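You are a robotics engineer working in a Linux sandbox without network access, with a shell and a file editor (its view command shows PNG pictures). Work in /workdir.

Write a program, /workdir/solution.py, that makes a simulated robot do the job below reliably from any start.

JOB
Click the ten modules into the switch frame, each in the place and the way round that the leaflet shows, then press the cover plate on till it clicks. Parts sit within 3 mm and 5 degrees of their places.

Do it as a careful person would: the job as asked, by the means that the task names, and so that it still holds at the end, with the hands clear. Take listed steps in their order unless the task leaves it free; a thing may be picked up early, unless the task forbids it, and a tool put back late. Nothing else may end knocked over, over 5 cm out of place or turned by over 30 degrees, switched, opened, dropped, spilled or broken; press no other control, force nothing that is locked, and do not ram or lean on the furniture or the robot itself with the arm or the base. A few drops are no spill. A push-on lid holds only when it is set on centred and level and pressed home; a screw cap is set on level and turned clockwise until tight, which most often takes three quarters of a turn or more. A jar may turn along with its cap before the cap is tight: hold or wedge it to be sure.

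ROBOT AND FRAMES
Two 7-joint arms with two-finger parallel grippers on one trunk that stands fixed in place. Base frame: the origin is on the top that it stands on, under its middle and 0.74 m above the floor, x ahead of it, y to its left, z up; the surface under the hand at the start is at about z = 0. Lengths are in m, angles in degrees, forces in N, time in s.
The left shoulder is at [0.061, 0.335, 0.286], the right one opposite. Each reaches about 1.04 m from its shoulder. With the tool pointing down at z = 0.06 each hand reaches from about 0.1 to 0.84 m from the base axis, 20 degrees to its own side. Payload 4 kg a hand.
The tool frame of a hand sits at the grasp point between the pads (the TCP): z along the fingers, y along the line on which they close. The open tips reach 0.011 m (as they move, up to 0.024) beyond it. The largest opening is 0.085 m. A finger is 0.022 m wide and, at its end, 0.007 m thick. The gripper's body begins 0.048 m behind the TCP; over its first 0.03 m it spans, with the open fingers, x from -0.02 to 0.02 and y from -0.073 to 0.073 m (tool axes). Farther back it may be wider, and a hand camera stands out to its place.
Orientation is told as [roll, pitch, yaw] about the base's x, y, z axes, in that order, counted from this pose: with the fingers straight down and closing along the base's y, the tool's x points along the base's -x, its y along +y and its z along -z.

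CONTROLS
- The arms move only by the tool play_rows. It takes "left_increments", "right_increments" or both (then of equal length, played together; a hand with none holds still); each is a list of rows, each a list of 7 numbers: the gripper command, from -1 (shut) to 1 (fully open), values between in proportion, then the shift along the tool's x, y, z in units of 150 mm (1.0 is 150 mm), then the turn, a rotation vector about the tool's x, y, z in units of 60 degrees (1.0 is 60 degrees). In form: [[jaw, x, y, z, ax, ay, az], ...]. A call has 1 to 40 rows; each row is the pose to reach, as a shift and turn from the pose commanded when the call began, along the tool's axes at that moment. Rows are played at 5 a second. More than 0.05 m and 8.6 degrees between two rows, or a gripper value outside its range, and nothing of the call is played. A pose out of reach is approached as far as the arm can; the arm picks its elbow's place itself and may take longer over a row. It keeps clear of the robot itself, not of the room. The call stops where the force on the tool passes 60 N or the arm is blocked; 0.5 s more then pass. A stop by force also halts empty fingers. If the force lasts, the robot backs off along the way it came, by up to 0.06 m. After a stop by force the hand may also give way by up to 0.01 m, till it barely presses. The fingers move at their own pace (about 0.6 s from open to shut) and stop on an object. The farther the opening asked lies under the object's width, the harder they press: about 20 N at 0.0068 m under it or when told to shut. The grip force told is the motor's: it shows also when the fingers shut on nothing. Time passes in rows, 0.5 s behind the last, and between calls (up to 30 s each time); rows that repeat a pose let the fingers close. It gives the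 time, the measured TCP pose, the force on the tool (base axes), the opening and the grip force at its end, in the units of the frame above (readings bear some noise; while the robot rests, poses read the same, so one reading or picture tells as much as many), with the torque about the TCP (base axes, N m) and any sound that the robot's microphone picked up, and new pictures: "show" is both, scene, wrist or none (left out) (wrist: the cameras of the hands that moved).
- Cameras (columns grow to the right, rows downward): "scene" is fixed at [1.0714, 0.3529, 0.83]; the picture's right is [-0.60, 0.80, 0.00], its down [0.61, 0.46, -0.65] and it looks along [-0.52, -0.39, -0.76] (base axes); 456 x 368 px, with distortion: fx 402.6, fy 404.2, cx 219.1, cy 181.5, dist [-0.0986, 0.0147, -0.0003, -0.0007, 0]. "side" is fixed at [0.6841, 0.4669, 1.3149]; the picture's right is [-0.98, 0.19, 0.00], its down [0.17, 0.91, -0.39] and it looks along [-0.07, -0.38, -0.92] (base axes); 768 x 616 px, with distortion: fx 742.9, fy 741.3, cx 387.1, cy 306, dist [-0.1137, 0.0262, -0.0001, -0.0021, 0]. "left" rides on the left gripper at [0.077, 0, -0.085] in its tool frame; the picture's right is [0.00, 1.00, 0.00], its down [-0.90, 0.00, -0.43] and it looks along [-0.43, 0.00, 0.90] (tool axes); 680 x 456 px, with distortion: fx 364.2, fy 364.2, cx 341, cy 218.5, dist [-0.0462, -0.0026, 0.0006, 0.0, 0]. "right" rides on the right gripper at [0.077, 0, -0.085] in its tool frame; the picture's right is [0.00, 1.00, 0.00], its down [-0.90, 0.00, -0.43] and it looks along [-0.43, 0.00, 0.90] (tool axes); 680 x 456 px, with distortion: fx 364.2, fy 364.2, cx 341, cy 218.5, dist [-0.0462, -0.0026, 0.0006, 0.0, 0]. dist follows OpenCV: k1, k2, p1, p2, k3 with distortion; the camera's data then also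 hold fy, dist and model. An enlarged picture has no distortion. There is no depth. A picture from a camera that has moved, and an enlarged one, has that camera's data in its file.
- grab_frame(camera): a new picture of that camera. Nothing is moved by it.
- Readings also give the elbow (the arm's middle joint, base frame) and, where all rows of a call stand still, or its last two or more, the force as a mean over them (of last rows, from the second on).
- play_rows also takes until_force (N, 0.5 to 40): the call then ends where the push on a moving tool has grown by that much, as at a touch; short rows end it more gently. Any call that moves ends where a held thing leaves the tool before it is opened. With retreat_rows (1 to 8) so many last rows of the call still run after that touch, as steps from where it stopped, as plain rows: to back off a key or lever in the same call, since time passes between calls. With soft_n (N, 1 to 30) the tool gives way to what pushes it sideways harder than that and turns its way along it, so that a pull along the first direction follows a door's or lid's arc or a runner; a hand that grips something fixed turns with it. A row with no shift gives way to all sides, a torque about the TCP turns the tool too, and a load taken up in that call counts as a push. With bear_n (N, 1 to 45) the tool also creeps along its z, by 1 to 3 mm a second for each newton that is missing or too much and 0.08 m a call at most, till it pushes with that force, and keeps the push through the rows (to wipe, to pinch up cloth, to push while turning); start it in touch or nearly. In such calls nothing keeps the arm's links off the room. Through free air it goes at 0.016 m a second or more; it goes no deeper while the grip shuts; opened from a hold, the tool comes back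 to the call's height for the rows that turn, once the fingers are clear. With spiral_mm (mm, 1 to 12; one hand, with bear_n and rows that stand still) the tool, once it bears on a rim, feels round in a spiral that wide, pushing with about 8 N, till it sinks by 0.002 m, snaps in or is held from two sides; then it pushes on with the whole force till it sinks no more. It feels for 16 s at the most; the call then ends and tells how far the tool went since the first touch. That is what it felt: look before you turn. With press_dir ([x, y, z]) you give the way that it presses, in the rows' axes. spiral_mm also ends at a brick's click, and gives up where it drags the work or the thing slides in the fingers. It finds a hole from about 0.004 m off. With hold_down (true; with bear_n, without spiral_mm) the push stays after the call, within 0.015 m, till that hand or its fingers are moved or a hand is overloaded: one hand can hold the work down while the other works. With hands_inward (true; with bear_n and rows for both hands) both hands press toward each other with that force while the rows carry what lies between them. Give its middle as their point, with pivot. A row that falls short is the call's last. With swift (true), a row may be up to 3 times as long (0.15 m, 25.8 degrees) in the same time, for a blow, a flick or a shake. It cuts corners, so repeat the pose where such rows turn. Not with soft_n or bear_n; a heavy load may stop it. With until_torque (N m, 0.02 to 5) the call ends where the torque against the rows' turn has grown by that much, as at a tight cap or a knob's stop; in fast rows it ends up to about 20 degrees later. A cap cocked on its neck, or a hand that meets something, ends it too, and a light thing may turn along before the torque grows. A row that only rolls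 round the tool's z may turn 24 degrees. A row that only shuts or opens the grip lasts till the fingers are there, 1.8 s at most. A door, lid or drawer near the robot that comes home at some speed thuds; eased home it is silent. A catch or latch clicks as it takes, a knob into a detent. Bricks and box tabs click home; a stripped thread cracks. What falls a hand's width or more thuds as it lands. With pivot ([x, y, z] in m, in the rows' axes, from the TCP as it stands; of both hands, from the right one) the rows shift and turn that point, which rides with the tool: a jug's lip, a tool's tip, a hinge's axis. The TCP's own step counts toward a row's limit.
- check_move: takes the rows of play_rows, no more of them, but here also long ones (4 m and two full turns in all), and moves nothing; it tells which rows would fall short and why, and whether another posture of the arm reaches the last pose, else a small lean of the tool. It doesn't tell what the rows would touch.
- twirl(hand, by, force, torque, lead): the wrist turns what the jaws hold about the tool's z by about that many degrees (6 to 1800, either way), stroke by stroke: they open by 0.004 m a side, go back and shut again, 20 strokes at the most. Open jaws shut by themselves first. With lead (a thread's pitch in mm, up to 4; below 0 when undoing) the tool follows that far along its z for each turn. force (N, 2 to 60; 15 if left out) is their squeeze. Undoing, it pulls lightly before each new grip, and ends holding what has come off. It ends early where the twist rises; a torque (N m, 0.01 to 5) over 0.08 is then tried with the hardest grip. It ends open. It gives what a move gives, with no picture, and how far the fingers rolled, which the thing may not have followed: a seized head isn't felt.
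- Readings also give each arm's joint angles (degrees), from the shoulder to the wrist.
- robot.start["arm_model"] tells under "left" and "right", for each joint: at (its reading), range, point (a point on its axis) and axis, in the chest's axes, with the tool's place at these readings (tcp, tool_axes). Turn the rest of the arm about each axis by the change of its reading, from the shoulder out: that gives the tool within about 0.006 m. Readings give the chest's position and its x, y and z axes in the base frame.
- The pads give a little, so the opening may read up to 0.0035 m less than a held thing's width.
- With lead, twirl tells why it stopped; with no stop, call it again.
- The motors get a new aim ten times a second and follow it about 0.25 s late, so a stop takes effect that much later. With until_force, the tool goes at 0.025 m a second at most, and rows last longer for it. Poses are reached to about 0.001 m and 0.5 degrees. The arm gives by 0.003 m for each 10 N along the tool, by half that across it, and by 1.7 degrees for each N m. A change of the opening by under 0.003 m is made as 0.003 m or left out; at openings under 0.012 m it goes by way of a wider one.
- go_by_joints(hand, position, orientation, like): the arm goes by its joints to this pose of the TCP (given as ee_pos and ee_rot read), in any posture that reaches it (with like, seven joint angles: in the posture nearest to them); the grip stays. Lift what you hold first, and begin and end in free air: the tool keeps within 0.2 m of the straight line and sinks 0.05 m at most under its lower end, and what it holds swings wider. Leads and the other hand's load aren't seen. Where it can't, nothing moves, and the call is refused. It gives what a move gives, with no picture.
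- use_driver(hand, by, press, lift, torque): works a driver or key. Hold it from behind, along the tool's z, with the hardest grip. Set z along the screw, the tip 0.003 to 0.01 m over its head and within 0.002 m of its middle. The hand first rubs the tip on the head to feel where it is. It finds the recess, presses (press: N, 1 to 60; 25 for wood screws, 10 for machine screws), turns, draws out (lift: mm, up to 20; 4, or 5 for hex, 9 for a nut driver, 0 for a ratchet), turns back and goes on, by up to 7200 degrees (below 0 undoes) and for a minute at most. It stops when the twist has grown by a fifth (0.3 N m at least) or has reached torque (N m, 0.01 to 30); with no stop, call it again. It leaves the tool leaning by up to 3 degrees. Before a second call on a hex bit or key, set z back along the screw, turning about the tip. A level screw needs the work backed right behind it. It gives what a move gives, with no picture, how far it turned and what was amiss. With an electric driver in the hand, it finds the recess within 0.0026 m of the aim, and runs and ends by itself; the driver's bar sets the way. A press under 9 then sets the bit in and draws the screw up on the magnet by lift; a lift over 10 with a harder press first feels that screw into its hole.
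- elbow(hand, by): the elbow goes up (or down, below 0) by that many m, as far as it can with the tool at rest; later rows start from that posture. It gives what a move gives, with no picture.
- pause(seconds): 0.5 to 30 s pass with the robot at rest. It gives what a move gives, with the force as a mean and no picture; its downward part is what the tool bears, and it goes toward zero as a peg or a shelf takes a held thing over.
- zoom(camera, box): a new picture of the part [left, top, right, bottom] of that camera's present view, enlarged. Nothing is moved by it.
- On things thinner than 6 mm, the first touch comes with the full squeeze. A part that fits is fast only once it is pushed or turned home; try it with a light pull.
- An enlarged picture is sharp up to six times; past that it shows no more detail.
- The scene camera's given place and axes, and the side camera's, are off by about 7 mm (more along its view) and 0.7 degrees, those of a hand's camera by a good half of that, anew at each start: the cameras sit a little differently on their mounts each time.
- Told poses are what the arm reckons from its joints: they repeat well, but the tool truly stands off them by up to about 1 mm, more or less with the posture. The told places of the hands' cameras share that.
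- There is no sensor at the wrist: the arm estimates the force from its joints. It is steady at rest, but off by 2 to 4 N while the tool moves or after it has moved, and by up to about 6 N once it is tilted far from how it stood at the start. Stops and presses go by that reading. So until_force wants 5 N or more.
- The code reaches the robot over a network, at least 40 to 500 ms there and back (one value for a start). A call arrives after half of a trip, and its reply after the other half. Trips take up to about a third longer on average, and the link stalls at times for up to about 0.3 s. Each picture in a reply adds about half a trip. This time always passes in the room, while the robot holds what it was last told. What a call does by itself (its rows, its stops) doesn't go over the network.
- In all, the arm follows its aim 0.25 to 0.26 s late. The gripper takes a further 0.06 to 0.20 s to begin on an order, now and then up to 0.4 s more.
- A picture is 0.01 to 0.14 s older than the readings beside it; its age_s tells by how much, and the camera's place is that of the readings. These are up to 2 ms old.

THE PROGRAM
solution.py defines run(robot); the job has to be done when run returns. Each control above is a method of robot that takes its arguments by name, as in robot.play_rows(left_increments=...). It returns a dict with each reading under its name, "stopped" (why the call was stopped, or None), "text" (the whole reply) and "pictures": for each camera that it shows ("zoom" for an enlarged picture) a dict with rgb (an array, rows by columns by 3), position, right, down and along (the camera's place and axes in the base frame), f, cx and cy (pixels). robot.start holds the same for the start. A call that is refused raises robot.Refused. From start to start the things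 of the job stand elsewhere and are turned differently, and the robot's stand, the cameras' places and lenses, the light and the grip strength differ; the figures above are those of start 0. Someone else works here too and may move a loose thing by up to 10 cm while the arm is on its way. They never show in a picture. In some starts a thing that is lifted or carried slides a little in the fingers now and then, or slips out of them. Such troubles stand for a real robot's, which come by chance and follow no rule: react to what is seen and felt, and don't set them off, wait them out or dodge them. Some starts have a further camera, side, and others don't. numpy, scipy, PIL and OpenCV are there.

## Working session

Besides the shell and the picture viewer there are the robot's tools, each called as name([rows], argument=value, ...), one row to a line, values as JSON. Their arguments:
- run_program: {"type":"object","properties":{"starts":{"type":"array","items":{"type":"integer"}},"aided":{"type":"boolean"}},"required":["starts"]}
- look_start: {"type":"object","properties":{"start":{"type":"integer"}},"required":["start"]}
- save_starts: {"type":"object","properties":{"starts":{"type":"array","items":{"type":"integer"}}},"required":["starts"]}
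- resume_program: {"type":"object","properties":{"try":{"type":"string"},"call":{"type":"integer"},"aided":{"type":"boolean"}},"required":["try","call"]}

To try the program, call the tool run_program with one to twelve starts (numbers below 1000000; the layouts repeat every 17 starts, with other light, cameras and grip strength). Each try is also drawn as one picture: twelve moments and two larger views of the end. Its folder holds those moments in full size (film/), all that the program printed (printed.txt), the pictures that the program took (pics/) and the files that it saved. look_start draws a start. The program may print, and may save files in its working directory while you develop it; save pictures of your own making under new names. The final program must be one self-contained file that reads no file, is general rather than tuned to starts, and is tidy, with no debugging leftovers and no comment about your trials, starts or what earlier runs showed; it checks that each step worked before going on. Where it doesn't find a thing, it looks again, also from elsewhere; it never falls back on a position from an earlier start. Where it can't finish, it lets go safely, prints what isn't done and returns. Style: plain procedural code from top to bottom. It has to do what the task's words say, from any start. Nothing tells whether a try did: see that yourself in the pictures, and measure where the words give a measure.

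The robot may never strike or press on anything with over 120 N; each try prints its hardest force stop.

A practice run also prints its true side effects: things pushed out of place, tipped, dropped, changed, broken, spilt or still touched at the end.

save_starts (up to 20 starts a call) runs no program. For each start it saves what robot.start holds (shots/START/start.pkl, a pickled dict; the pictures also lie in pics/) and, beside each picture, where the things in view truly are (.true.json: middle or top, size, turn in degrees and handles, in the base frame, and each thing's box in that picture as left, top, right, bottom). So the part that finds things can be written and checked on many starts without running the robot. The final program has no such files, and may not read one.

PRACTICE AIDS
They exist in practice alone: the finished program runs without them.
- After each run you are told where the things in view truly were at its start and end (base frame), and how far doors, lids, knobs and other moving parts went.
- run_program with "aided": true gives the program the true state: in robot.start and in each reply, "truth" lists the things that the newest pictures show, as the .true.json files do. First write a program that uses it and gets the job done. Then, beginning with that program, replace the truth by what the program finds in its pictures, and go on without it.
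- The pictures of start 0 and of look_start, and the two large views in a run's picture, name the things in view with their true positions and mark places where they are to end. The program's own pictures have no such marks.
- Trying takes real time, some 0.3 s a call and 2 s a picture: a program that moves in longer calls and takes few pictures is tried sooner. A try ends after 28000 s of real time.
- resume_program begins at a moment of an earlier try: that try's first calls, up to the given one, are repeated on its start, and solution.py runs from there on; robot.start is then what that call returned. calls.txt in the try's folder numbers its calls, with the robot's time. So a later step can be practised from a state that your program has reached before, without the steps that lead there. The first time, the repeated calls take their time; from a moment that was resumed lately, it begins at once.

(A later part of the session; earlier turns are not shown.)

```bash
cd /workdir && cat dev/log.py; ls runs/021_start84; grep -n -i -B14 -A14 "does not enter" runs/021_start84/log.txt | cut -c1-220 | head -80
```

```text
import pickle, time as _time, functools, traceback, sys, glob
DEV = SimpleNamespace(n=0, out=open('calls.pk', 'wb') if __name__ != 'replay' else None, k=0, dir='.', j=[], verbose=True, view=None, fit=None)
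def _pack(r):
    r = dict(r); r['pictures'] = {c: dict(p, rgb=cv2.imencode('.png', p['rgb'], [cv2.IMWRITE_PNG_COMPRESSION, 1])[1]) for c, p in (r.get('pictures') or {}).items()}
    return r
np.set_printoptions(legacy='1.25', suppress=True, linewidth=200)
DEV.log = open('log.txt', 'w') if DEV.out else sys.stdout
def L(*a): print('[%d %.0fs]' % (DEV.n, world.now['t']), *a, file=DEV.log, flush=True)
def P(T): return '(%.1f %.1f %.1f | %.1f %.1f)' % (*T[:3, 3] * 1e3, heading(T[:, 0]) if abs(T[2, 0]) < .7 else heading(T[:, 1]) - 90, np.degrees(np.arccos(np.clip(abs(T[2, 2]), 0, 1))))
def M(m): return '%s/%s%s %s' % (m.kind, m.way, '2' if m.double else '', P(m.pose))
_command = command
DEV.t0 = _time.time(); DEV.setbacks = 0; DEV.limit = 4500
def guard():
    if _time.time() - DEV.t0 > DEV.limit or DEV.setbacks > 40: raise RuntimeError('dev guard')
def command(name, **a):
    guard()
    try: r = _command(name, **a)
    except Setback as e:
        L('REFUSED', e)
        if DEV.out: pickle.dump((name, a, str(e)), DEV.out)
        raise
    DEV.n += 1
    if DEV.out: pickle.dump((name, a, _pack(r)), DEV.out); DEV.out.flush()
    extra = [l for l in r['text'].split('\n') if not l.startswith(('t:', 'left', 'right', 'chest'))]
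    if name not in ('zoom', 'grab_frame') and (extra or r['stopped']): L(name, r['stopped'] and r['stopped'][:90], [e[:90] for e in extra if not e.startswith('stopped')])
    return r
def show(view, items, tag):
    im = np.uint8(np.clip(view.rgb[:, :, ::-1] * (110 / np.median(view.rgb.max(2))) ** .7, 0, 255)); im[view.open == 0] //= 2
    for shape, T, m in items:
        px, _, vis = edge_pixels(view, shape, T)
        for k, u in enumerate(px):
            if (m.visible if m else vis)[k]: cv2.circle(im, u.round().astype(int).tolist(), 1, (0, 255, 0) if m is None or m.weights[k] > .25 else (0, 0, 255), -1)
    DEV.k += 1; cv2.imwrite('%s/v%03d_%d_%s.jpg' % (DEV.dir, DEV.n, DEV.k, tag), im, [cv2.IMWRITE_JPEG_QUALITY, 80])
def checkpoint(tag):
    w = {k: v for k, v in vars(world).items() if k != 'robot'}
    pickle.dump(w, open('%s/w%03d_%s.pk' % (DEV.dir, DEV.n, tag), 'wb'))
def wrap(name, after, always=False):
    f = globals()[name]
    def g(*a, **k):
        try: r = f(*a, **k)
        except Setback as e:
            if not getattr(e, 'told', 0): L(name, 'SETBACK', e); e.told = 1; DEV.setbacks += 1; guard()
            if always: after(None, *a, **k)
            raise
        after(r, *a, **k); return r
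    globals()[name] = g
_cv = close_view
def close_view(*a): DEV.view = _cv(*a); return DEV.view
wrap('fit', lambda r, views, shape, *a, **k: setattr(DEV, 'fit', (shape, *r)))
def top(n=3): j = sorted(DEV.j, key=lambda x: -x[0] - x[1])[:n]; DEV.j = []; return j
def _fm(r, view, point, *a, **k):
    L('module near', point[:2].round(3), r and M(r), 'judged', top()); show(view, [(r.shape, r.pose, None)] if r else [], 'mod')
wrap('judge', lambda r, *a: DEV.j.append(tuple(round(float(x), 2) for x in r)))
wrap('find_module', _fm)
def _ff(r, view, shape, *a):
    L('flat', r is not None, P(DEV.fit[1]), round(support(DEV.fit[2]), 2)); show(view, [DEV.fit], 'flat')
wrap('find_flat_part', _ff)
wrap('calibrate', lambda r, h: L('cal', h, P(world.frame), (world.mount_errors[h][:3, 3] * 1e3).round(2), Rotation.from_matrix(world.mount_errors[h][:3, :3]).as_rotvec(degrees=True).round(2)))
wrap('wide_view', lambda r, h: show(r, [], 'wide'))
wrap('plan_way', lambda r, h, goal, *a, **k: len(r) > 2 and L(' vias', len(r) - 2))
wrap('travel', lambda r, h, T, q, *a, **k: L(' travel', h, P(T), 'q', q.round(), 'dq', np.abs(joints(h) - q).max().round(1)))
def _la(r, hand, m, *a):
    L('again', M(m), 'judged', top()); show(DEV.view, [(m.shape, m.pose, None)], 'again')
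wrap('look_again', _la, True)
_ml = measure_load
def measure_load():
    ld = world.load; held = ld.held; DEV.j = []; r = _ml(); m = ld.part; view = DEV.view
    d = ld.held @ np.linalg.inv(held); c = np.array([0, 0, .018]); match = match_edges(view, m.shape, m.pose, .0005)
    L('held: slip', ((apply(d, c) - c) * 1e3).round(1), Rotation.from_matrix(d[:3, :3]).as_rotvec(degrees=True).round(1), r, 'like %.2f sup %.2f' % (max(j[0] for j in DEV.j), support(match)), 'gap', opening(ld.hand), len(DEV.j)); DEV.j = []
    show(view, [(m.shape, m.pose, match)], 'held'); return r
def PK(p): return '%s tilt %d w %.1f gap %.1f cost %.1f' % (p.hand, p.tilt, p.width * 1e3, p.gap * 1e3, p.cost)
wrap('plan_move', lambda r, m: L('plan_move', M(m), r and (PK(r[0]), '->', way_of(r[1]), P(r[1]))))
wrap('plan_drag', lambda r, m: L('DRAG', M(m), r[0], P(r[1]), r[3].round(3)))
wrap('plan_fit', lambda r, m, s: L('plan_fit', M(m), s, r and (PK(r[0]), r[1].round())))
wrap('plan_cover', lambda r: L('plan_cover', M(world.cover), PK(r[0]), (r[0].pose[:3, 3] * 1e3).round(1), r[2].round()))
wrap('plan_press', lambda r, p: L('plan_press', r[0], P(r[1]), r[2].round()))
def _sl(r, hand, T=None, *a, **k):
    k.pop('press_dir', 0)
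    L(' slide', k, T is not None and ((tool(hand) - T)[:3, 3] * 1e3).round(1), 'z %.1f' % (tool(hand)[2, 3] * 1e3), 'F', r[hand + '_contact_force'], 'gap', opening(hand))
wrap('slide', _sl)
def _fs(r, hand, *a):
    _, T, m = DEV.fit; L('frame seen', r is not world.frame, ((T - world.frame)[:3, 3] * 1e3).round(1), '%.1f sup %.2f of %d' % (apart(T, world.frame)[1], support(m), m.visible.sum())); show(DEV.view, [DEV.fit], 'frame'); DEV.frame = r
wrap('frame_as_seen', _fs)
def _cs(r, hand, m):
    _, T, match = DEV.fit; t = seat(DEV.frame, m.slot); L('seat', m.kind, r is not None, ((T - t)[:3, 3] * 1e3).round(1), '%.1f sup %.2f of %d' % (apart(T, t)[1], support(match), match.visible.sum()), DEV.face); show(DEV.view, [DEV.fit], 'seat')
wrap('check_seat', _cs, True)
wrap('read_face', lambda r, *a: setattr(DEV, 'face', r and r[0]))
wrap('click_in', lambda r, m: L('CLICK', m.kind, m.slot, m.clicked, m.full_presses))
wrap('next_step', lambda r: checkpoint('step'))
wrap('recover', lambda r: (L('recovered', world.load and 'LOADED'), checkpoint('recovered')))
wrap('find_parts', lambda r, f, **k: L('PARTS', len(world.modules), world.cover is not None, [(T[:2, 3].round(3), h[:2].round(3)) for T, h in world.clutter]))
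DEV.es = []
wrap('edge_score', lambda r, *a: DEV.es.append(round(float(r), 2)))
_sn = stray_near
def stray_near(views, shape, point):
    guard(); DEV.es = []; t = _time.process_time(); checkpoint('tile') if getattr(DEV, 'tiled', 0) != DEV.n else 0; DEV.tiled = DEV.n
    r = _sn(views, shape, point)
    L('stray', (point * 1e3).round().tolist(), MODULE.index(shape) if 0 else int(shape is MODULE[1]), r and M(r), max(DEV.es, default=0), '%.1fs' % (_time.process_time() - t))
    if r:
        for v in views: show(v, [(r.shape, r.pose, match_edges(v, r.shape, r.pose, .0005, screens_for()))], 'stray')
    return r
wrap('find_cover', lambda r, v: world.cover and L('cover', M(world.cover)))
wrap('note_seat', lambda r, m, s: L('note_seat', M(m), m.slot))
def resume(robot, path):
    begin(robot); vars(world).update(pickle.load(open(glob.glob('/workdir/runs/' + path + '*')[0], 'rb'))); world.robot = robot; world.now.update(robot.start)
    vars(world).setdefault('troubles', [])
    for p in parts(): p.shape = COVER if p.kind == 'cover' else MODULE[p.double]
def begin(robot):
    if DEV.out: pickle.dump(('start', {}, _pack(robot.start)), DEV.out)
_run = run
def run(robot):
    begin(robot)
    try: _run(robot)
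    except Exception as e: L('CRASH', traceback.format_exc()); print('CRASH', repr(e)[:100])
    L('END', len(still_to_do()), 'wall %.0f cpu %.0f' % (_time.time() - DEV.t0, _time.process_time()))
calls.pk
calls.txt
film
film.png
log.txt
pics
printed.txt
solution.py
v003_1_wide.jpg
v005_2_flat.jpg
v007_3_flat.jpg
v009_4_flat.jpg
v011_5_flat.jpg
v013_6_flat.jpg
v016_7_flat.jpg
v020_8_flat.jpg
v022_9_flat.jpg
v025_10_flat.jpg
v028_11_flat.jpg
v030_12_wide.jpg
v033_13_flat.jpg
v035_14_mod.jpg
v037_15_mod.jpg
v039_16_mod.jpg
v041_17_mod.jpg
v043_18_mod.jpg
v045_19_mod.jpg
v047_20_mod.jpg
v049_21_wide.jpg
v051_22_wide.jpg
v053_23_mod.jpg
v055_24_mod.jpg
v057_25_wide.jpg
v059_26_mod.jpg
v062_27_wide.jpg
v064_28_mod.jpg
v066_29_mod.jpg
v068_30_again.jpg
v075_31_again.jpg
v084_32_held.jpg
v085_33_frame.jpg
v092_34_frame.jpg
v093_35_seat.jpg
v095_36_frame.jpg
v096_37_seat.jpg
v103_38_again.jpg
v106_39_again.jpg
v112_40_held.jpg
v119_41_again.jpg
v128_42_held.jpg
v133_43_again.jpg
v138_44_again.jpg
v145_45_held.jpg
v153_46_again.jpg
v162_47_held.jpg
v170_48_again.jpg
v173_49_again.jpg
v183_50_held.jpg
v184_51_frame.jpg
v191_52_frame.jpg
v192_53_seat.jpg
v194_54_frame.jpg
v195_55_seat.jpg
v205_56_again.jpg
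v212_57_held.jpg
v218_58_again.jpg
v222_59_again.jpg
v229_60_held.jpg
v237_61_again.jpg
v246_62_held.jpg
v251_63_again.jpg
v254_64_again.jpg
v264_65_held.jpg
v265_66_frame.jpg
v272_67_frame.jpg
v273_68_seat.jpg
v275_69_frame.jpg
v276_70_seat.jpg
v285_71_again.jpg
v291_72_held.jpg
v299_73_again.jpg
v305_74_held.jpg
v311_75_again.jpg
v314_76_again.jpg
v321_77_held.jpg
v329_78_again.jpg
v338_79_held.jpg
v343_80_again.jpg
v347_81_again.jpg
v354_82_held.jpg
v355_83_frame.jpg
v362_84_frame.jpg
v363_85_seat.jpg
v365_86_frame.jpg
v366_87_seat.jpg
v377_88_again.jpg
v384_89_held.jpg
v390_90_again.jpg
v394_91_again.jpg
v401_92_held.jpg
v408_93_again.jpg
v412_94_again.jpg
v422_95_held.jpg
v423_96_frame.jpg
v428_97_frame.jpg
v429_98_seat.jpg
v431_99_frame.jpg
v432_100_seat.jpg
v440_101_again.jpg
v450_102_held.jpg
v451_103_frame.jpg
v460_104_held.jpg
v461_105_frame.jpg
v468_106_held.jpg
v469_107_frame.jpg
v474_108_held.jpg
v477_109_held.jpg
v484_110_again.jpg
v492_111_held.jpg
v493_112_frame.jpg
v500_113_frame.jpg
v501_114_seat.jpg
v503_115_frame.jpg
v504_116_seat.jpg
v515_117_again.jpg
v525_118_held.jpg
v526_119_frame.jpg
v532_120_frame.jpg
v533_121_seat.jpg
v535_122_frame.jpg
v536_123_seat.jpg
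v545_124_again.jpg
v553_125_held.jpg
v554_126_frame.jpg
v559_127_frame.jpg
v560_128_seat.jpg
v562_129_frame.jpg
v563_130_seat.jpg
v573_131_again.jpg
v581_132_held.jpg
v582_133_frame.jpg
v589_134_frame.jpg
v590_135_seat.jpg
v592_136_frame.jpg
v593_137_seat.jpg
v602_138_again.jpg
v611_139_held.jpg
v612_140_frame.jpg
v617_141_frame.jpg
v618_142_seat.jpg
v620_143_frame.jpg
v621_144_seat.jpg
v630_145_again.jpg
v636_146_held.jpg
v638_147_held.jpg
v641_148_held.jpg
v642_149_frame.jpg
v646_150_frame.jpg
v647_151_seat.jpg
v649_152_frame.jpg
v650_153_seat.jpg
w066_step.pk
w068_step.pk
w093_step.pk
w101_step.pk
w103_step.pk
w116_step.pk
w132_step.pk
w133_step.pk
w149_step.pk
w166_step.pk
w170_step.pk
w192_step.pk
w200_step.pk
w216_step.pk
w218_step.pk
w233_step.pk
w250_step.pk
w251_step.pk
w273_step.pk
w282_step.pk
w295_step.pk
w309_step.pk
w311_step.pk
w325_step.pk
w342_step.pk
w343_step.pk
w363_step.pk
w372_step.pk
w388_step.pk
w390_step.pk
w405_step.pk
w408_step.pk
w429_step.pk
w437_step.pk
w481_recovered.pk
w501_step.pk
w511_step.pk
w533_step.pk
w542_step.pk
w560_step.pk
w569_step.pk
w590_step.pk
w599_step.pk
w618_step.pk
w627_step.pk
w647_step.pk
w655_step.pk
484-[461 1017s] frame seen True [-0.6 -0.1 -0.3] 0.3 sup 0.96 of 232
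485-[462 1020s]  slide {} [0.4 0.5 0.2] z 111.6 F [-1.8, 1.3, 0.0] gap 0.0445
486-[463 1021s]  slide {} [-0.6 -0.4  0.3] z 111.7 F [-0.5, 0.6, 1.1] gap 0.0445
487-[464 1023s]  slide {} [ 0.2 -0.3 -0.2] z 111.2 F [-1.5, 0.7, -0.3] gap 0.0445
488-[465 1025s] play_rows stopped in row 6 (right hand): the force on the tool changed by as much as was asked; the  []
489-[465 1025s]  slide {'step': 0.005, 'until_force': 10} [ 0.6  0.8 20.8] z 95.7 F [-1.5, -0.6, 2.5] gap 0.0445
490-[466 1026s]  slide {'step': 0.012, 'rest': 1} [-0.6  0.  -0.1] z 112.8 F [-1.1, 0.9, 0.2] gap 0.0445
491-[467 1028s]  slide {} [ 0.2 -0.3  0.1] z 112.0 F [-1.9, 1.7, 0.2] gap 0.0445
492-[468 1028s] held: slip [-0.3  0.2  0.7] [ 0.  -0.3  0. ] True like 0.96 sup 0.99 gap 0.0445 1
493-[469 1028s] frame seen True [-0.4 -0.1 -0.3] 0.4 sup 0.98 of 225
494-[470 1031s]  slide {} [0.3 0.3 0.3] z 112.3 F [-2.0, 0.6, 1.1] gap 0.0445
495-[471 1033s] play_rows stopped in row 6 (right hand): the force on the tool changed by as much as was asked; the  []
496-[471 1033s]  slide {'step': 0.005, 'until_force': 10} [-0.1 -0.1 19.1] z 94.6 F [-0.8, -0.1, -0.1] gap 0.0445
497-[472 1035s]  slide {'step': 0.012, 'rest': 1} [-0.6 -0.4  1. ] z 114.5 F [-1.8, 1.1, 0.3] gap 0.0445
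498:[472 1035s] next_step SETBACK the module does not enter its slot
499-[473 1036s]  slide {'step': 0.012, 'rest': 1} [ 0.1  0.3 -0.6] z 132.1 F [-1.4, -0.5, -1.8] gap 0.0445
500-[474 1036s] held: slip [-0.  -0.   2.6] [-0.1 -4.2  0.1] True like 0.96 sup 0.97 gap 0.0445 1
501-[474 1036s]  vias 1
502-[476 1043s]  travel right (455.9 64.8 110.1 | -30.0 23.9) q [ 70.  46.  21.  84.  12.  51. -93.] dq 1.5
503-[477 1043s] held: slip [-0.1  0.   0.4] [ 0.  -1.9  0. ] True like 0.92 sup 0.95 gap 0.0445 1
504-[478 1045s]  slide {'rest': 1} [-0.  -0.7 -0.2] z 95.1 F [-0.8, -0.3, -0.1] gap 0.0445
505-[479 1048s]  slide {'step': 0.005, 'until_force': 8} [0.3 0.4 2.1] z 51.4 F [-1.5, -0.7, 5.0] gap 0.0445
506-[480 1050s]  slide {'gap': 0.0595, 'rest': 0} False z 49.5 F [-0.9, 0.4, 1.0] gap 0.0597
507-[481 1052s]  slide {'step': 0.012, 'rest': 1} [-0.5  0.3  0.3] z 103.8 F [0.0, 0.0, -2.2] gap 0.0597
508-[481 1052s] recovered None
509-[481 1052s] plan_fit socket/upright2 (464.3 60.4 0.0 | 150.0 0.0) (1, 2) ('right tilt 24 w 44.6 gap 59.6 cost 0.3', array([ 59.,  43., -22.,  85.,  42.,  39., -57.]))
510-[482 1053s]  slide {'gap': 0.0596, 'rest': 0} False z 103.6 F [0.1, 0.0, -2.1] gap 0.0597
511-[483 1055s]  travel right (434.9 77.3 102.7 | -30.0 24.0) q [ 72.  46.  21.  84.  12.  51. -95.] dq 0.7
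512-[484 1055s] again socket/upright2 (467.1 58.6 0.7 | 149.9 0.0) judged [(1.0, 0.8), (1.0, 0.8)]
```

```bash
cd /workdir && grep -n -i -B10 -A10 "not between" runs/021_start53/log.txt | cut -c1-220 | head -60; echo; grep -n -i "setback\|left the tool\|thud" runs/021_start4[345]/log.txt | cut -c1-220
```

```text
378-[369 726s] plan_fit socket/upright2 (867.6 73.1 0.9 | -7.1 0.1) (1, 2) None
379-[369 726s] plan_move socket/upright2 (867.6 73.1 0.9 | -7.1 0.1) ('left tilt 30 w 44.6 gap 59.6 cost 2.7', '->', 'upright', '(600.0 196.0 0.0 | 60.0 0.0)')
380-[370 734s]  travel right (269.8 -280.1 375.8 | -43.9 0.0) q [-44. -20. -37. 105. -12.  91. -35.] dq 1.0
381-[371 735s]  slide {'gap': 0.0596, 'rest': 0} False z 375.4 F [0.9, -2.3, -1.3] gap 0.0593
382-[372 739s]  travel left (829.9 77.8 93.1 | -7.1 30.0) q [ 23.  62.   6.  52.   3.  38. -16.] dq 1.6
383-[373 739s] again socket/upright2 (867.4 73.2 1.1 | -7.2 0.1) judged [(1.0, 0.8), (1.0, 0.8)]
384-[374 740s]  slide {'rest': 1} [0.2 1.2 0.1] z 71.8 F [-0.2, -1.2, 0.6] gap 0.0593
385-[375 743s]  slide {'step': 0.005, 'until_force': 10} [-0.1  0.  -0.3] z 41.1 F [0.0, -1.2, 1.5] gap 0.0593
386-[376 744s]  slide {'gap': 0, 'rest': 0} False z 41.4 F [-0.1, 0.6, -0.5] gap 0.0
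387-[377 746s]  slide {'gap': 0.0596, 'rest': 0} False z 41.4 F [0.0, 0.6, -0.5] gap 0.0597
388:[377 746s] next_step SETBACK the part is not between the fingers
389-[377 746s] recovered None
390-[378 753s]  travel left (732.7 185.8 300.1 | 140.1 19.5) q [  10.   43.    7.   48.  -16.   73. -143.] dq 2.0
391-[380 755s]  travel left (756.3 258.0 272.7 | 140.1 19.5) q [   3.   46.    6.   46.  -18.   73. -136.] dq 1.6
392-[381 755s] module near [0.868 0.164] None/upright2 (860.6 167.1 0.4 | -7.9 0.1) judged [(0.99, 0.8), (0.99, 0.8), (0.59, 0.74)]
393-[381 755s] PARTS 10 True [(array([ 0.168, -0.348]), array([0.016, 0.024]))]
394-[382 763s]  travel left (815.1 166.9 131.2 | 0.1 18.5) q [ 12.  61.  -6.  40.  11.  61. -18.] dq 0.4
395-[383 763s] again socket/upright2 (860.0 166.9 1.2 | -8.0 0.1) judged [(1.0, 0.8), (1.0, 0.8)]
396-[383 763s] plan_fit socket/upright2 (860.0 166.9 1.2 | -8.0 0.1) (1, 2) None
397-[383 763s] plan_move socket/upright2 (860.0 166.9 1.2 | -8.0 0.1) ('left tilt 20 w 44.6 gap 59.6 cost 1.3', '->', 'upright', '(600.0 196.0 0.0 | 30.0 0.0)')
398-[384 768s]  slide {'gap': 0.0596, 'rest': 0} False z 130.9 F [-0.6, -1.4, -0.4] gap 0.0597

runs/021_start43/log.txt:149:[143 329s] next_step SETBACK the module has slid in the fingers
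runs/021_start43/log.txt:163:[155 359s] look_again SETBACK a part is not where it was
runs/021_start43/log.txt:219:[210 474s] next_step SETBACK the module has slid in the fingers
runs/021_start43/log.txt:234:[224 515s] look_again SETBACK a part is not where it was
runs/021_start43/log.txt:325:[314 709s] next_step SETBACK the module has slid in the fingers
runs/021_start43/log.txt:339:[327 743s] look_again SETBACK a part is not where it was
runs/021_start44/log.txt:122:[116 289s] go_by_joints stopped (right hand): the held thing left the tool; the commanded pose is now the measured []
runs/021_start44/log.txt:123:[116 289s] travel SETBACK the arm was stopped on its way
runs/021_start44/log.txt:132:[123 308s] look_again SETBACK a part is not where it was
runs/021_start44/log.txt:187:[174 421s] next_step SETBACK the module has slid in the fingers
runs/021_start44/log.txt:201:[186 453s] look_again SETBACK a part is not where it was
runs/021_start44/log.txt:341:[315 748s] next_step SETBACK a module's face could not be read
runs/021_start44/log.txt:351:[324 772s] play_rows stopped in row 5 (right hand): the held thing left the tool; the commanded pose is now the []
runs/021_start44/log.txt:355:[326 780s] next_step SETBACK the part has slipped out of the fingers
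runs/021_start45/log.txt:77:[78 220s] go_by_joints stopped (right hand): the held thing left the tool; the commanded pose is now the measured []
runs/021_start45/log.txt:78:[78 220s] travel SETBACK the arm was stopped on its way
runs/021_start45/log.txt:357:[376 763s] look_again SETBACK a part is not where it was
runs/021_start45/log.txt:472:[483 962s] go_by_joints stopped (right hand): the held thing left the tool; the commanded pose is now the measured []
runs/021_start45/log.txt:473:[483 962s] travel SETBACK the arm was stopped on its way
```

```bash
cd /workdir && sed -n 462,486p runs/021_start84/log.txt | cut -c1-200; sed -n 512,540p runs/021_start84/log.txt | cut -c1-200
```

```text
[440 986s] again socket/upright2 (561.3 199.5 1.9 | -169.1 0.1) judged [(1.0, 0.8), (1.0, 0.8)]
[441 988s]  slide {'rest': 1} [-1.  -0.3 -0. ] z 83.1 F [-1.3, 0.2, 2.1] gap 0.0597
[442 991s]  slide {'step': 0.005, 'until_force': 10} [ 0.2  0.3 -0.5] z 49.0 F [-1.6, -0.4, 1.4] gap 0.0597
[443 993s]  slide {'gap': 0, 'rest': 0} False z 50.0 F [-0.9, -0.3, -0.2] gap 0.0445
[444 995s]  slide {'step': 0.012, 'rest': 0} [-0.4 -0.6 -0.6] z 109.4 F [-2.0, 0.9, -0.8] gap 0.0445
[444 995s]  vias 1
[446 998s]  travel right (322.6 263.1 134.4 | 44.5 16.1) q [ 73.  45.   7.  75.   2.  46. -25.] dq 0.4
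[447 1000s]  slide {} [-0.2 -0.2 -0.6] z 111.8 F [-0.6, 1.4, 1.0] gap 0.0445
[448 1002s]  slide {} [-0.3 -0.3 -0.7] z 111.7 F [-0.6, 1.4, 0.8] gap 0.0445
[449 1003s]  slide {} [0.1 0.4 0.2] z 112.6 F [-1.5, -0.4, -0.5] gap 0.0445
[450 1003s] held: slip [ 0.7 -0.3 -0.3] [-0.  -3.2 -0. ] True like 0.93 sup 0.94 gap 0.0445 1
[451 1003s] frame seen True [-0.4 -0.1 -0.1] 0.4 sup 0.97 of 229
[452 1006s]  slide {} [ 0.3 -0.1  0.7] z 111.9 F [-1.4, 0.9, 0.1] gap 0.0445
[453 1008s]  slide {} [-0.4 -0.2  0.1] z 111.3 F [-0.9, 1.3, 0.5] gap 0.0445
[454 1009s]  slide {} [ 0.7 -0.2 -0.2] z 111.0 F [-1.5, 1.5, -0.1] gap 0.0445
[455 1011s] play_rows stopped in row 6 (right hand): the force on the tool changed by as much as was asked; the  []
[455 1011s]  slide {'step': 0.005, 'until_force': 10} [ 0.4  0.6 21.3] z 96.0 F [-1.5, -0.1, 3.4] gap 0.0445
[456 1013s]  slide {'step': 0.012, 'rest': 1} [-0.4 -0.5 -0.1] z 112.6 F [-2.1, 0.3, -0.7] gap 0.0445
[457 1014s]  slide {} [-0.7 -0.1 -0.1] z 111.5 F [-2.2, 0.2, 0.0] gap 0.0445
[458 1016s]  slide {} [ 0.6 -0.2 -0.4] z 111.2 F [-1.5, 0.1, 0.6] gap 0.0445
[459 1017s]  slide {} [-0.   0.4  0.4] z 112.0 F [-2.3, -0.5, -1.0] gap 0.0445
[460 1017s] held: slip [-0.2 -0.2  0.3] [-0.1 -0.   0. ] True like 0.91 sup 0.94 gap 0.0445 1
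[461 1017s] frame seen True [-0.6 -0.1 -0.3] 0.3 sup 0.96 of 232
[462 1020s]  slide {} [0.4 0.5 0.2] z 111.6 F [-1.8, 1.3, 0.0] gap 0.0445
[463 1021s]  slide {} [-0.6 -0.4  0.3] z 111.7 F [-0.5, 0.6, 1.1] gap 0.0445
[484 1055s] again socket/upright2 (467.1 58.6 0.7 | 149.9 0.0) judged [(1.0, 0.8), (1.0, 0.8)]
[485 1057s]  slide {'rest': 1} [ 0.2 -0.2 -0.4] z 80.2 F [-0.6, -0.3, 1.0] gap 0.0597
[486 1060s]  slide {'step': 0.005, 'until_force': 10} [-0.1  0.   0.4] z 49.0 F [-0.6, -1.3, 1.0] gap 0.0597
[487 1062s]  slide {'gap': 0, 'rest': 0} False z 49.2 F [-0.7, -1.6, 0.9] gap 0.0445
[488 1064s]  slide {'step': 0.012, 'rest': 0} [-0.1 -0.1  0.2] z 109.4 F [-0.7, 0.3, -1.9] gap 0.0445
[488 1064s]  vias 1
[490 1068s]  travel right (320.1 259.8 134.9 | 44.6 24.2) q [ 59.  43. -22.  85.  42.  39. -57.] dq 0.9
[491 1070s]  slide {} [-0.2  0.   0.4] z 113.3 F [-0.7, 0.9, 0.8] gap 0.0445
[492 1070s] held: slip [ 0.6  0.4 -0.2] [ 0.1 -1.3 -0. ] True like 0.99 sup 0.98 gap 0.0445 1
[493 1070s] frame seen True [-0.4 -0.2 -0.3] 0.3 sup 0.96 of 230
[494 1072s]  slide {} [-0.4 -0.3  0.3] z 112.1 F [-1.3, -0.1, 0.2] gap 0.0445
[495 1074s]  slide {} [-0.   0.8 -0.8] z 111.0 F [-0.8, -1.1, 0.5] gap 0.0445
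[496 1076s]  slide {} [-0.  -0.3  0.3] z 112.1 F [-1.3, 0.5, -0.2] gap 0.0445
[497 1078s]  slide {'step': 0.005, 'until_force': 10} [ 0.2 -0.3  1. ] z 76.3 F [-0.8, 1.4, 5.2] gap 0.0445
[498 1080s]  slide {'gap': 0.0525, 'rest': 0} False z 75.5 F [-1.8, 1.1, 1.6] gap 0.0523
[499 1082s]  slide {'step': 0.012, 'rest': 1} [ 0.2 -0.4 -0.7] z 134.8 F [-0.8, 1.7, 0.5] gap 0.0523
[500 1082s] frame seen True [-0.2 -0.5  0.4] 0.7 sup 0.97 of 290
[501 1082s] seat socket True [-0.2  0.   2.9] 0.4 sup 1.00 of 74 socket
[501 1082s] plan_press right (323.3 263.1 83.6 | 44.6 24.0) [ 58.  42. -22.  84.  41.  41. -56.]
[502 1085s]  travel right (323.3 263.1 143.6 | 44.6 24.0) q [ 58.  42. -22.  84.  41.  41. -56.] dq 1.1
[503 1085s] frame seen True [-0.3 -0.2 -0.4] 0.2 sup 0.96 of 280
[504 1085s] seat socket True [-0.3 -0.3  3.3] 0.7 sup 1.00 of 74 socket
[505 1089s]  slide {'gap': 0} [-0.8 -0.8 -0.1] z 98.0 F [-1.5, 1.3, 1.2] gap 0.0
[506 1091s]  slide {'step': 0.005, 'until_force': 10} [0.6 0.9 3.4] z 84.5 F [-1.5, -0.7, 5.4] gap 0.0
[507 1094s]  slide {'rest': 9, 'bear_n': 25} False z 84.2 F [-5.8, -9.9, 25.7] gap 0.0
[508 1096s]  slide {'rest': 9, 'bear_n': 35} False z 84.0 F [-7.7, -14.0, 36.1] gap 0.0
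[509 1099s] play_rows None ['heard: snap']
[509 1099s]  slide {'rest': 9, 'bear_n': 45} False z 83.1 F [-9.0, -18.4, 44.8] gap 0.0
[510 1102s]  slide {'step': 0.012, 'rest': 1} [  0.6   0.3 -29.2] z 113.9 F [-1.9, 0.5, -0.5] gap 0.0
```

```bash
cd /workdir && sed -n 128,172p runs/021_start43/log.txt | cut -c1-200; echo ...;  sed -n 208,240p runs/021_start43/log.txt | cut -c1-200
```

```text
[123 294s]  slide {'rest': 1} [ 0.5  1.  -0.4] z 86.3 F [-2.4, 0.0, -0.6] gap 0.0444
[124 297s]  slide {'step': 0.005, 'until_force': 8} [ 0.3 -0.4  2.1] z 42.8 F [-1.1, 2.6, 4.8] gap 0.0444
[125 299s]  slide {'gap': 0.0594, 'rest': 0} False z 42.6 F [-1.8, 2.4, 0.6] gap 0.0596
[126 301s]  slide {'step': 0.012, 'rest': 1} [-0.   0.3 -1.4] z 83.9 F [-0.7, 1.2, -1.9] gap 0.0596
[126 301s]  vias 2
[129 307s]  travel left (517.8 231.9 130.4 | -60.1 18.5) q [ -5.  28. -10. 110. -20.  33.  73.] dq 0.4
[130 307s] again light switch/upright (540.2 191.2 0.9 | -120.2 0.0) judged [(1.0, 0.8), (1.0, 0.8)]
[130 307s] plan_fit light switch/upright (540.2 191.2 0.9 | -120.2 0.0) (0, 0) ('left tilt -8 w 44.6 gap 59.6 cost 0.7', array([ 29.,  59.,  -6.,  44.,  10.,  71., 146.]))
[131 309s]  slide {'gap': 0.0596, 'rest': 0} False z 130.0 F [-0.4, 1.7, 0.4] gap 0.0596
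[132 312s]  travel left (534.5 181.6 107.0 | -120.2 8.0) q [27. 37.  8. 94.  4. 47. 96.] dq 2.1
[133 312s] again light switch/upright (540.0 191.2 1.5 | -120.2 0.1) judged [(0.98, 0.8), (0.98, 0.8)]
[134 314s]  slide {'rest': 1} [-0.1 -0.3 -0.1] z 82.7 F [1.2, 1.1, 1.4] gap 0.0596
[135 316s]  slide {'step': 0.005, 'until_force': 10} [-0.3  0.5  0.1] z 48.3 F [-0.1, -1.0, 0.3] gap 0.0596
[136 318s]  slide {'gap': 0, 'rest': 0} False z 48.6 F [-0.1, -0.9, 0.7] gap 0.0444
[137 320s]  slide {'step': 0.012, 'rest': 0} [-0.5 -0.2 -0.1] z 108.5 F [-0.6, 0.3, -1.2] gap 0.0444
[137 320s]  vias 1
[139 325s]  travel left (674.1 -13.7 133.5 | 179.9 7.9) q [ 29.  59.  -6.  44.  10.  71. 146.] dq 1.8
[140 326s]  slide {} [0.  0.1 0.8] z 112.3 F [-0.8, 1.2, -2.0] gap 0.0444
[141 328s]  slide {} [-0.2  0.2 -0.5] z 111.0 F [-1.0, 1.0, -0.8] gap 0.0444
[142 329s]  slide {} [-0.1  0.2  0.7] z 112.2 F [-1.4, 1.5, -1.5] gap 0.0444
[143 329s] held: slip [1.1 0.2 4.4] [  0.  -35.6   0. ] True like 0.90 sup 0.88 gap 0.0444 166
[143 329s] next_step SETBACK the module has slid in the fingers
[144 336s]  slide {'step': 0.012, 'rest': 1} [ 0.1 -0.7  0.1] z 133.6 F [-0.8, 1.0, -1.2] gap 0.0444
[145 336s] held: slip [ 0.3  0.2 -0.1] [-0.   0.6  0.1] True like 0.84 sup 0.87 gap 0.0444 166
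[145 336s]  vias 1
[147 347s]  travel left (605.7 201.9 108.5 | -119.8 27.1) q [ -2.  54.  -6.  65. -19.  76. 125.] dq 0.2
[148 347s] held: slip [-0.3 -0.  -0.2] [-0.  -1.6  0. ] True like 0.86 sup 0.87 gap 0.0444 1
[149 349s]  slide {'rest': 1} [-0.1 -0.2  0.1] z 93.3 F [1.0, 0.0, 0.2] gap 0.0444
[150 352s]  slide {'step': 0.005, 'until_force': 8} [-0.1  0.2 -0.6] z 46.6 F [1.5, -0.4, 0.7] gap 0.0444
[151 353s]  slide {'gap': 0.0594, 'rest': 0} False z 46.8 F [1.5, -0.4, 0.9] gap 0.0596
[152 355s]  slide {'step': 0.012, 'rest': 1} [ 0.1  0.6 -0. ] z 99.5 F [1.5, -0.1, 2.5] gap 0.0596
[152 355s] recovered None
[152 355s] plan_fit light switch/upright (599.9 192.2 0.0 | -120.0 0.0) (0, 0) ('left tilt -8 w 44.6 gap 59.6 cost 0.8', array([ 29.,  59.,  -6.,  44.,  10.,  71., 146.]))
[153 357s]  slide {'gap': 0.0596, 'rest': 0} False z 99.3 F [1.5, -0.2, 2.5] gap 0.0596
[154 359s]  travel left (594.3 182.5 106.1 | -120.0 8.0) q [24. 43.  7. 82.  4. 54. 99.] dq 0.3
[155 359s] look_again SETBACK a part is not where it was
[155 359s] again light switch/upright (599.9 192.2 0.0 | -120.0 0.0) judged [(0.34, 0.56), (0.21, 0.5)]
[155 359s] recovered None
[156 363s]  travel left (577.6 232.3 344.9 | -60.1 18.5) q [  8.  22.  11.  75. -21.  75.  65.] dq 0.4
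[158 365s]  travel left (579.6 238.3 306.9 | -60.1 18.5) q [  8.  23.  11.  80. -22.  69.  68.] dq 0.4
[159 365s] module near [0.602 0.198] None/side (593.8 182.6 9.0 | -123.2 84.6) judged [(1.0, 0.74), (0.57, 0.7), (0.59, 0.53)]
[159 365s] PARTS 10 True [(array([0.014, 0.086]), array([0.014, 0.014])), (array([ 0.158, -0.376]), array([0.036, 0.034]))]
[159 365s] plan_move None/side (401.3 15.6 9.0 | -75.7 84.6) ('right tilt -30 w 44.6 gap 59.6 cost 4.1', '->', 'upright', '(416.0 72.0 0.0 | -60.0 0.0)')
[160 372s]  travel left (270.0 430.0 375.8 | -47.3 0.0) q [ -9. -12.  13. 104.   3.  88.  68.] dq 1.1
[161 373s]  slide {'gap': 0.0596, 'rest': 0} False z 375.5 F [-3.1, 3.1, -1.2] gap 0.06
...
[200 458s]  travel left (519.3 255.1 107.1 | -120.1 8.0) q [  8.  34.  -9. 102.  18.  44.  91.] dq 0.5
[201 458s] again light switch/upright (524.9 264.5 1.6 | -120.1 0.0) judged [(0.99, 0.8), (0.99, 0.8)]
[202 460s]  slide {'rest': 1} [ 0.6  0.2 -0.6] z 82.3 F [0.7, -0.1, 0.4] gap 0.0596
[203 462s]  slide {'step': 0.005, 'until_force': 10} [-0.3  0.7  0.1] z 48.3 F [-0.6, 0.7, 1.2] gap 0.0596
[204 464s]  slide {'gap': 0, 'rest': 0} False z 48.6 F [0.2, 1.7, 1.7] gap 0.0444
[205 466s]  slide {'step': 0.012, 'rest': 0} [ 0.6 -1.3  0.8] z 109.4 F [-0.2, -0.5, -0.6] gap 0.0444
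[206 470s]  travel left (673.9 -13.3 133.4 | 179.5 7.7) q [ 29.  59.  -6.  44.  10.  71. 146.] dq 3.4
[207 471s]  slide {} [ 0.1  0.7 -0.1] z 111.3 F [-0.1, 0.0, 0.0] gap 0.0444
[208 473s]  slide {} [-0.2 -1.   0.1] z 111.5 F [0.2, 0.7, 0.0] gap 0.0444
[209 474s]  slide {} [ 0.2  0.5 -0. ] z 111.4 F [1.1, 1.2, 0.1] gap 0.0444
[210 474s] held: slip [ 3.3 -0.1 -0.1] [ -0.1 -34.4   0.3] True like 0.85 sup 0.86 gap 0.0444 166
[210 474s] next_step SETBACK the module has slid in the fingers
[211 481s]  slide {'step': 0.012, 'rest': 1} [0.1 0.1 0.5] z 129.8 F [0.6, 0.8, 0.8] gap 0.0444
[212 481s] held: slip [-1.8  0.2  3.7] [-0.1 -1.9  0.2] True like 0.84 sup 0.88 gap 0.0444 166
[212 481s]  vias 2
[215 493s]  travel left (517.5 186.5 107.5 | -149.9 28.7) q [ -3.  52. -19.  72.  -4.  79. 140.] dq 0.6
[216 493s] held: slip [ 1.1 -0.2 -0.5] [ -0.3 -15.1   0.3] True like 0.85 sup 0.81 gap 0.0444 166
[217 502s]  slide {'rest': 1} [-0.7  0.2  0.8] z 89.4 F [1.0, 0.1, 0.1] gap 0.0444
[218 505s]  slide {'step': 0.005, 'until_force': 8} [ 0.   0.2 -0.9] z 41.7 F [0.4, 0.0, 0.7] gap 0.0444
[219 506s]  slide {'gap': 0.0594, 'rest': 0} False z 41.9 F [0.5, -0.1, 0.8] gap 0.0596
[220 508s]  slide {'step': 0.012, 'rest': 1} [ 0.9 -0.1  0.4] z 85.7 F [0.7, -0.6, -0.9] gap 0.0596
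[220 508s] recovered None
[220 508s] plan_fit light switch/upright (508.0 180.2 0.0 | -150.0 0.0) (0, 0) ('left tilt -8 w 44.6 gap 59.6 cost 1.4', array([ 29.,  59.,  -6.,  44.,  10.,  71., 146.]))
[221 510s]  slide {'gap': 0.0596, 'rest': 0} False z 85.6 F [1.1, -0.3, -1.1] gap 0.0596
[221 510s]  vias 1
[223 515s]  travel left (498.3 174.6 106.1 | -150.0 8.0) q [ 18.  32.  -9. 105.  18.  40. 112.] dq 0.8
[224 515s] look_again SETBACK a part is not where it was
[224 515s] again light switch/upright (508.0 180.2 0.0 | -150.0 0.0) judged [(0.48, 0.52), (0.17, 0.51)]
[224 515s] recovered None
[225 518s]  travel left (500.7 225.6 344.9 | -80.1 18.5) q [ -9.  16. -14.  84. -14.  76.  79.] dq 0.3
[227 521s]  travel left (503.9 225.2 306.9 | -80.1 18.5) q [ -9.  18. -13.  89. -15.  70.  81.] dq 0.7
[228 521s] module near [0.511 0.18 ] None/side (496.7 170.9 9.0 | -147.7 84.6) judged [(1.0, 0.74), (0.61, 0.54), (0.43, 0.68)]
[228 521s] PARTS 10 True [(array([0.014, 0.086]), array([0.014, 0.014])), (array([ 0.158, -0.376]), array([0.036, 0.034]))]
```

```bash
cd /workdir && cat dev/mont.py; ls runs/021_start43/*held* | head -30; sed -n 312,345p runs/021_start43/log.txt | cut -c1-200
```

```text
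import sys,cv2,numpy as np
def mont(out,files,cols,w=None):
    ims=[cv2.imread(f) if isinstance(f,str) else f for f in files]
    w=w or ims[0].shape[1]; h=int(ims[0].shape[0]*w/ims[0].shape[1])
    ims=[cv2.resize(i,(w,h),interpolation=cv2.INTER_AREA) for i in ims]
    for f,i in zip(files,ims):
        if isinstance(f,str): cv2.putText(i,f.split('/')[-1][:-4],(4,14),0,.5,(0,255,255),1)
    while len(ims)%cols: ims.append(ims[0]*0)
    cv2.imwrite(out,np.vstack([np.hstack(ims[i:i+cols]) for i in range(0,len(ims),cols)]))
if __name__=='__main__': mont(sys.argv[1],sys.argv[4:],int(sys.argv[2]),int(sys.argv[3]))
runs/021_start43/v074_30_held.jpg
runs/021_start43/v105_38_held.jpg
runs/021_start43/v122_40_held.jpg
runs/021_start43/v143_43_held.jpg
runs/021_start43/v145_44_held.jpg
runs/021_start43/v148_45_held.jpg
runs/021_start43/v172_50_held.jpg
runs/021_start43/v190_53_held.jpg
runs/021_start43/v210_56_held.jpg
runs/021_start43/v212_57_held.jpg
runs/021_start43/v216_58_held.jpg
runs/021_start43/v241_63_held.jpg
runs/021_start43/v259_66_held.jpg
runs/021_start43/v277_69_held.jpg
runs/021_start43/v295_71_held.jpg
runs/021_start43/v314_74_held.jpg
runs/021_start43/v316_75_held.jpg
runs/021_start43/v320_76_held.jpg
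runs/021_start43/v342_81_held.jpg
runs/021_start43/v361_84_held.jpg
runs/021_start43/v389_91_held.jpg
runs/021_start43/v405_93_held.jpg
runs/021_start43/v423_96_held.jpg
runs/021_start43/v443_99_held.jpg
runs/021_start43/v472_106_held.jpg
runs/021_start43/v492_109_held.jpg
runs/021_start43/v519_116_held.jpg
runs/021_start43/v540_119_held.jpg
runs/021_start43/v569_126_held.jpg
runs/021_start43/v585_128_held.jpg
[303 688s] again light switch/upright (452.3 263.5 1.0 | -90.0 0.0) judged [(1.0, 0.8), (1.0, 0.8)]
[303 688s] plan_fit light switch/upright (452.3 263.5 1.0 | -90.0 0.0) (0, 0) ('left tilt -8 w 44.6 gap 59.6 cost 0.9', array([ 29.,  59.,  -6.,  44.,  10.,  71., 146.]))
[304 690s]  slide {'gap': 0.0596, 'rest': 0} False z 130.3 F [0.7, -1.3, -0.6] gap 0.0596
[305 693s]  travel left (452.3 252.3 107.1 | -90.0 8.0) q [ 24.  30.  10. 110.   4.  43.  71.] dq 3.0
[306 693s] again light switch/upright (452.4 263.0 1.5 | -89.9 0.0) judged [(0.99, 0.8), (0.99, 0.8)]
[307 695s]  slide {'rest': 1} [0.2 0.1 0.6] z 83.4 F [0.4, 0.0, -0.5] gap 0.0596
[308 698s]  slide {'step': 0.005, 'until_force': 10} [ 0.5 -0.   0.3] z 48.5 F [-0.3, -0.5, -0.1] gap 0.0596
[309 700s]  slide {'gap': 0, 'rest': 0} False z 48.4 F [-0.4, -0.9, 0.1] gap 0.0444
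[310 702s]  slide {'step': 0.012, 'rest': 0} [-0.2  0.1  0.6] z 109.0 F [-1.1, 0.1, -1.7] gap 0.0444
[310 702s]  vias 1
[312 708s]  travel left (673.7 -14.6 133.3 | 179.7 8.1) q [ 29.  59.  -6.  44.  10.  71. 146.] dq 1.9
[313 709s]  slide {} [-0.1  0.1  0.2] z 111.5 F [0.6, -3.7, 0.6] gap 0.0444
[314 709s] held: slip [ 3.3  0.2 -0.8] [  0.1 -34.8  -0. ] True like 0.94 sup 0.98 gap 0.0444 166
[314 709s] next_step SETBACK the module has slid in the fingers
[315 717s]  slide {'step': 0.012, 'rest': 1} [-0.2  0.2  0.4] z 128.9 F [0.6, -0.8, -1.4] gap 0.0444
[316 717s] held: slip [-1.8 -0.   3.9] [-0.1 -2.   0.2] True like 0.87 sup 0.88 gap 0.0444 166
[316 717s]  vias 2
[319 729s]  travel left (459.2 23.4 107.0 | -180.0 28.6) q [ 21.  57. -18.  62.  -1.  87. 146.] dq 1.2
[320 729s] held: slip [-0.1 -0.1  0.4] [-0.1 -0.7  0. ] True like 0.86 sup 0.87 gap 0.0444 1
[321 731s]  slide {'rest': 1} [-0.3 -0.6  0.1] z 92.3 F [1.4, 0.0, 0.3] gap 0.0444
[322 734s]  slide {'step': 0.005, 'until_force': 8} [0.2 0.5 0.3] z 46.5 F [0.5, 0.8, -1.1] gap 0.0444
[323 736s]  slide {'gap': 0.0594, 'rest': 0} False z 46.5 F [0.5, 0.8, -0.9] gap 0.0596
[324 738s]  slide {'step': 0.012, 'rest': 1} [0.1 0.3 0.2] z 99.0 F [0.5, 0.9, -2.3] gap 0.0596
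[324 738s] recovered None
[324 738s] plan_fit light switch/upright (448.2 24.5 0.0 | 180.0 0.0) (0, 0) ('left tilt -8 w 44.6 gap 59.6 cost 1.2', array([ 29.,  59.,  -6.,  44.,  10.,  71., 146.]))
[325 739s]  slide {'gap': 0.0596, 'rest': 0} False z 98.8 F [0.5, 0.9, -2.2] gap 0.0596
[326 743s]  travel left (437.1 24.5 106.1 | 180.0 8.0) q [ 37.  34.  -9. 102.  16.  40. 124.] dq 2.2
[327 743s] look_again SETBACK a part is not where it was
[327 743s] again light switch/upright (448.2 24.5 0.0 | 180.0 0.0) judged [(0.5, 0.54), (0.13, 0.51)]
[327 743s] recovered None
[328 747s]  travel left (456.7 69.3 344.9 | -100.1 18.5) q [ 30.  19.  12.  80. -23.  80.  85.] dq 1.4
[330 749s]  travel left (456.7 71.3 306.9 | -100.1 18.5) q [ 30.  20.  12.  86. -23.  73.  88.] dq 0.7
[331 749s] module near [0.448 0.026] None/side (431.1 26.0 9.0 | -180.0 84.6) judged [(1.0, 0.78), (0.65, 0.5), (0.6, 0.48)]
[331 749s] PARTS 10 True [(array([0.014, 0.086]), array([0.014, 0.014])), (array([ 0.158, -0.376]), array([0.036, 0.034])), (array([0.494, 0.376]), array([0.026, 0.008]))]
```

```bash
cd /workdir && python3 dev/mont.py /tmp/m1.png 3 450 runs/021_start43/v143_43_held.jpg runs/021_start43/v145_44_held.jpg runs/021_start43/v148_45_held.jpg runs/021_start43/v210_56_held.jpg runs/021_start43/v216_58_held.jpg runs/021_start43/v314_74_held.jpg runs/021_start43/v316_75_held.jpg runs/021_start43/v320_76_held.jpg runs/021_start43/v342_81_held.jpg
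```

```text
(no output)
```

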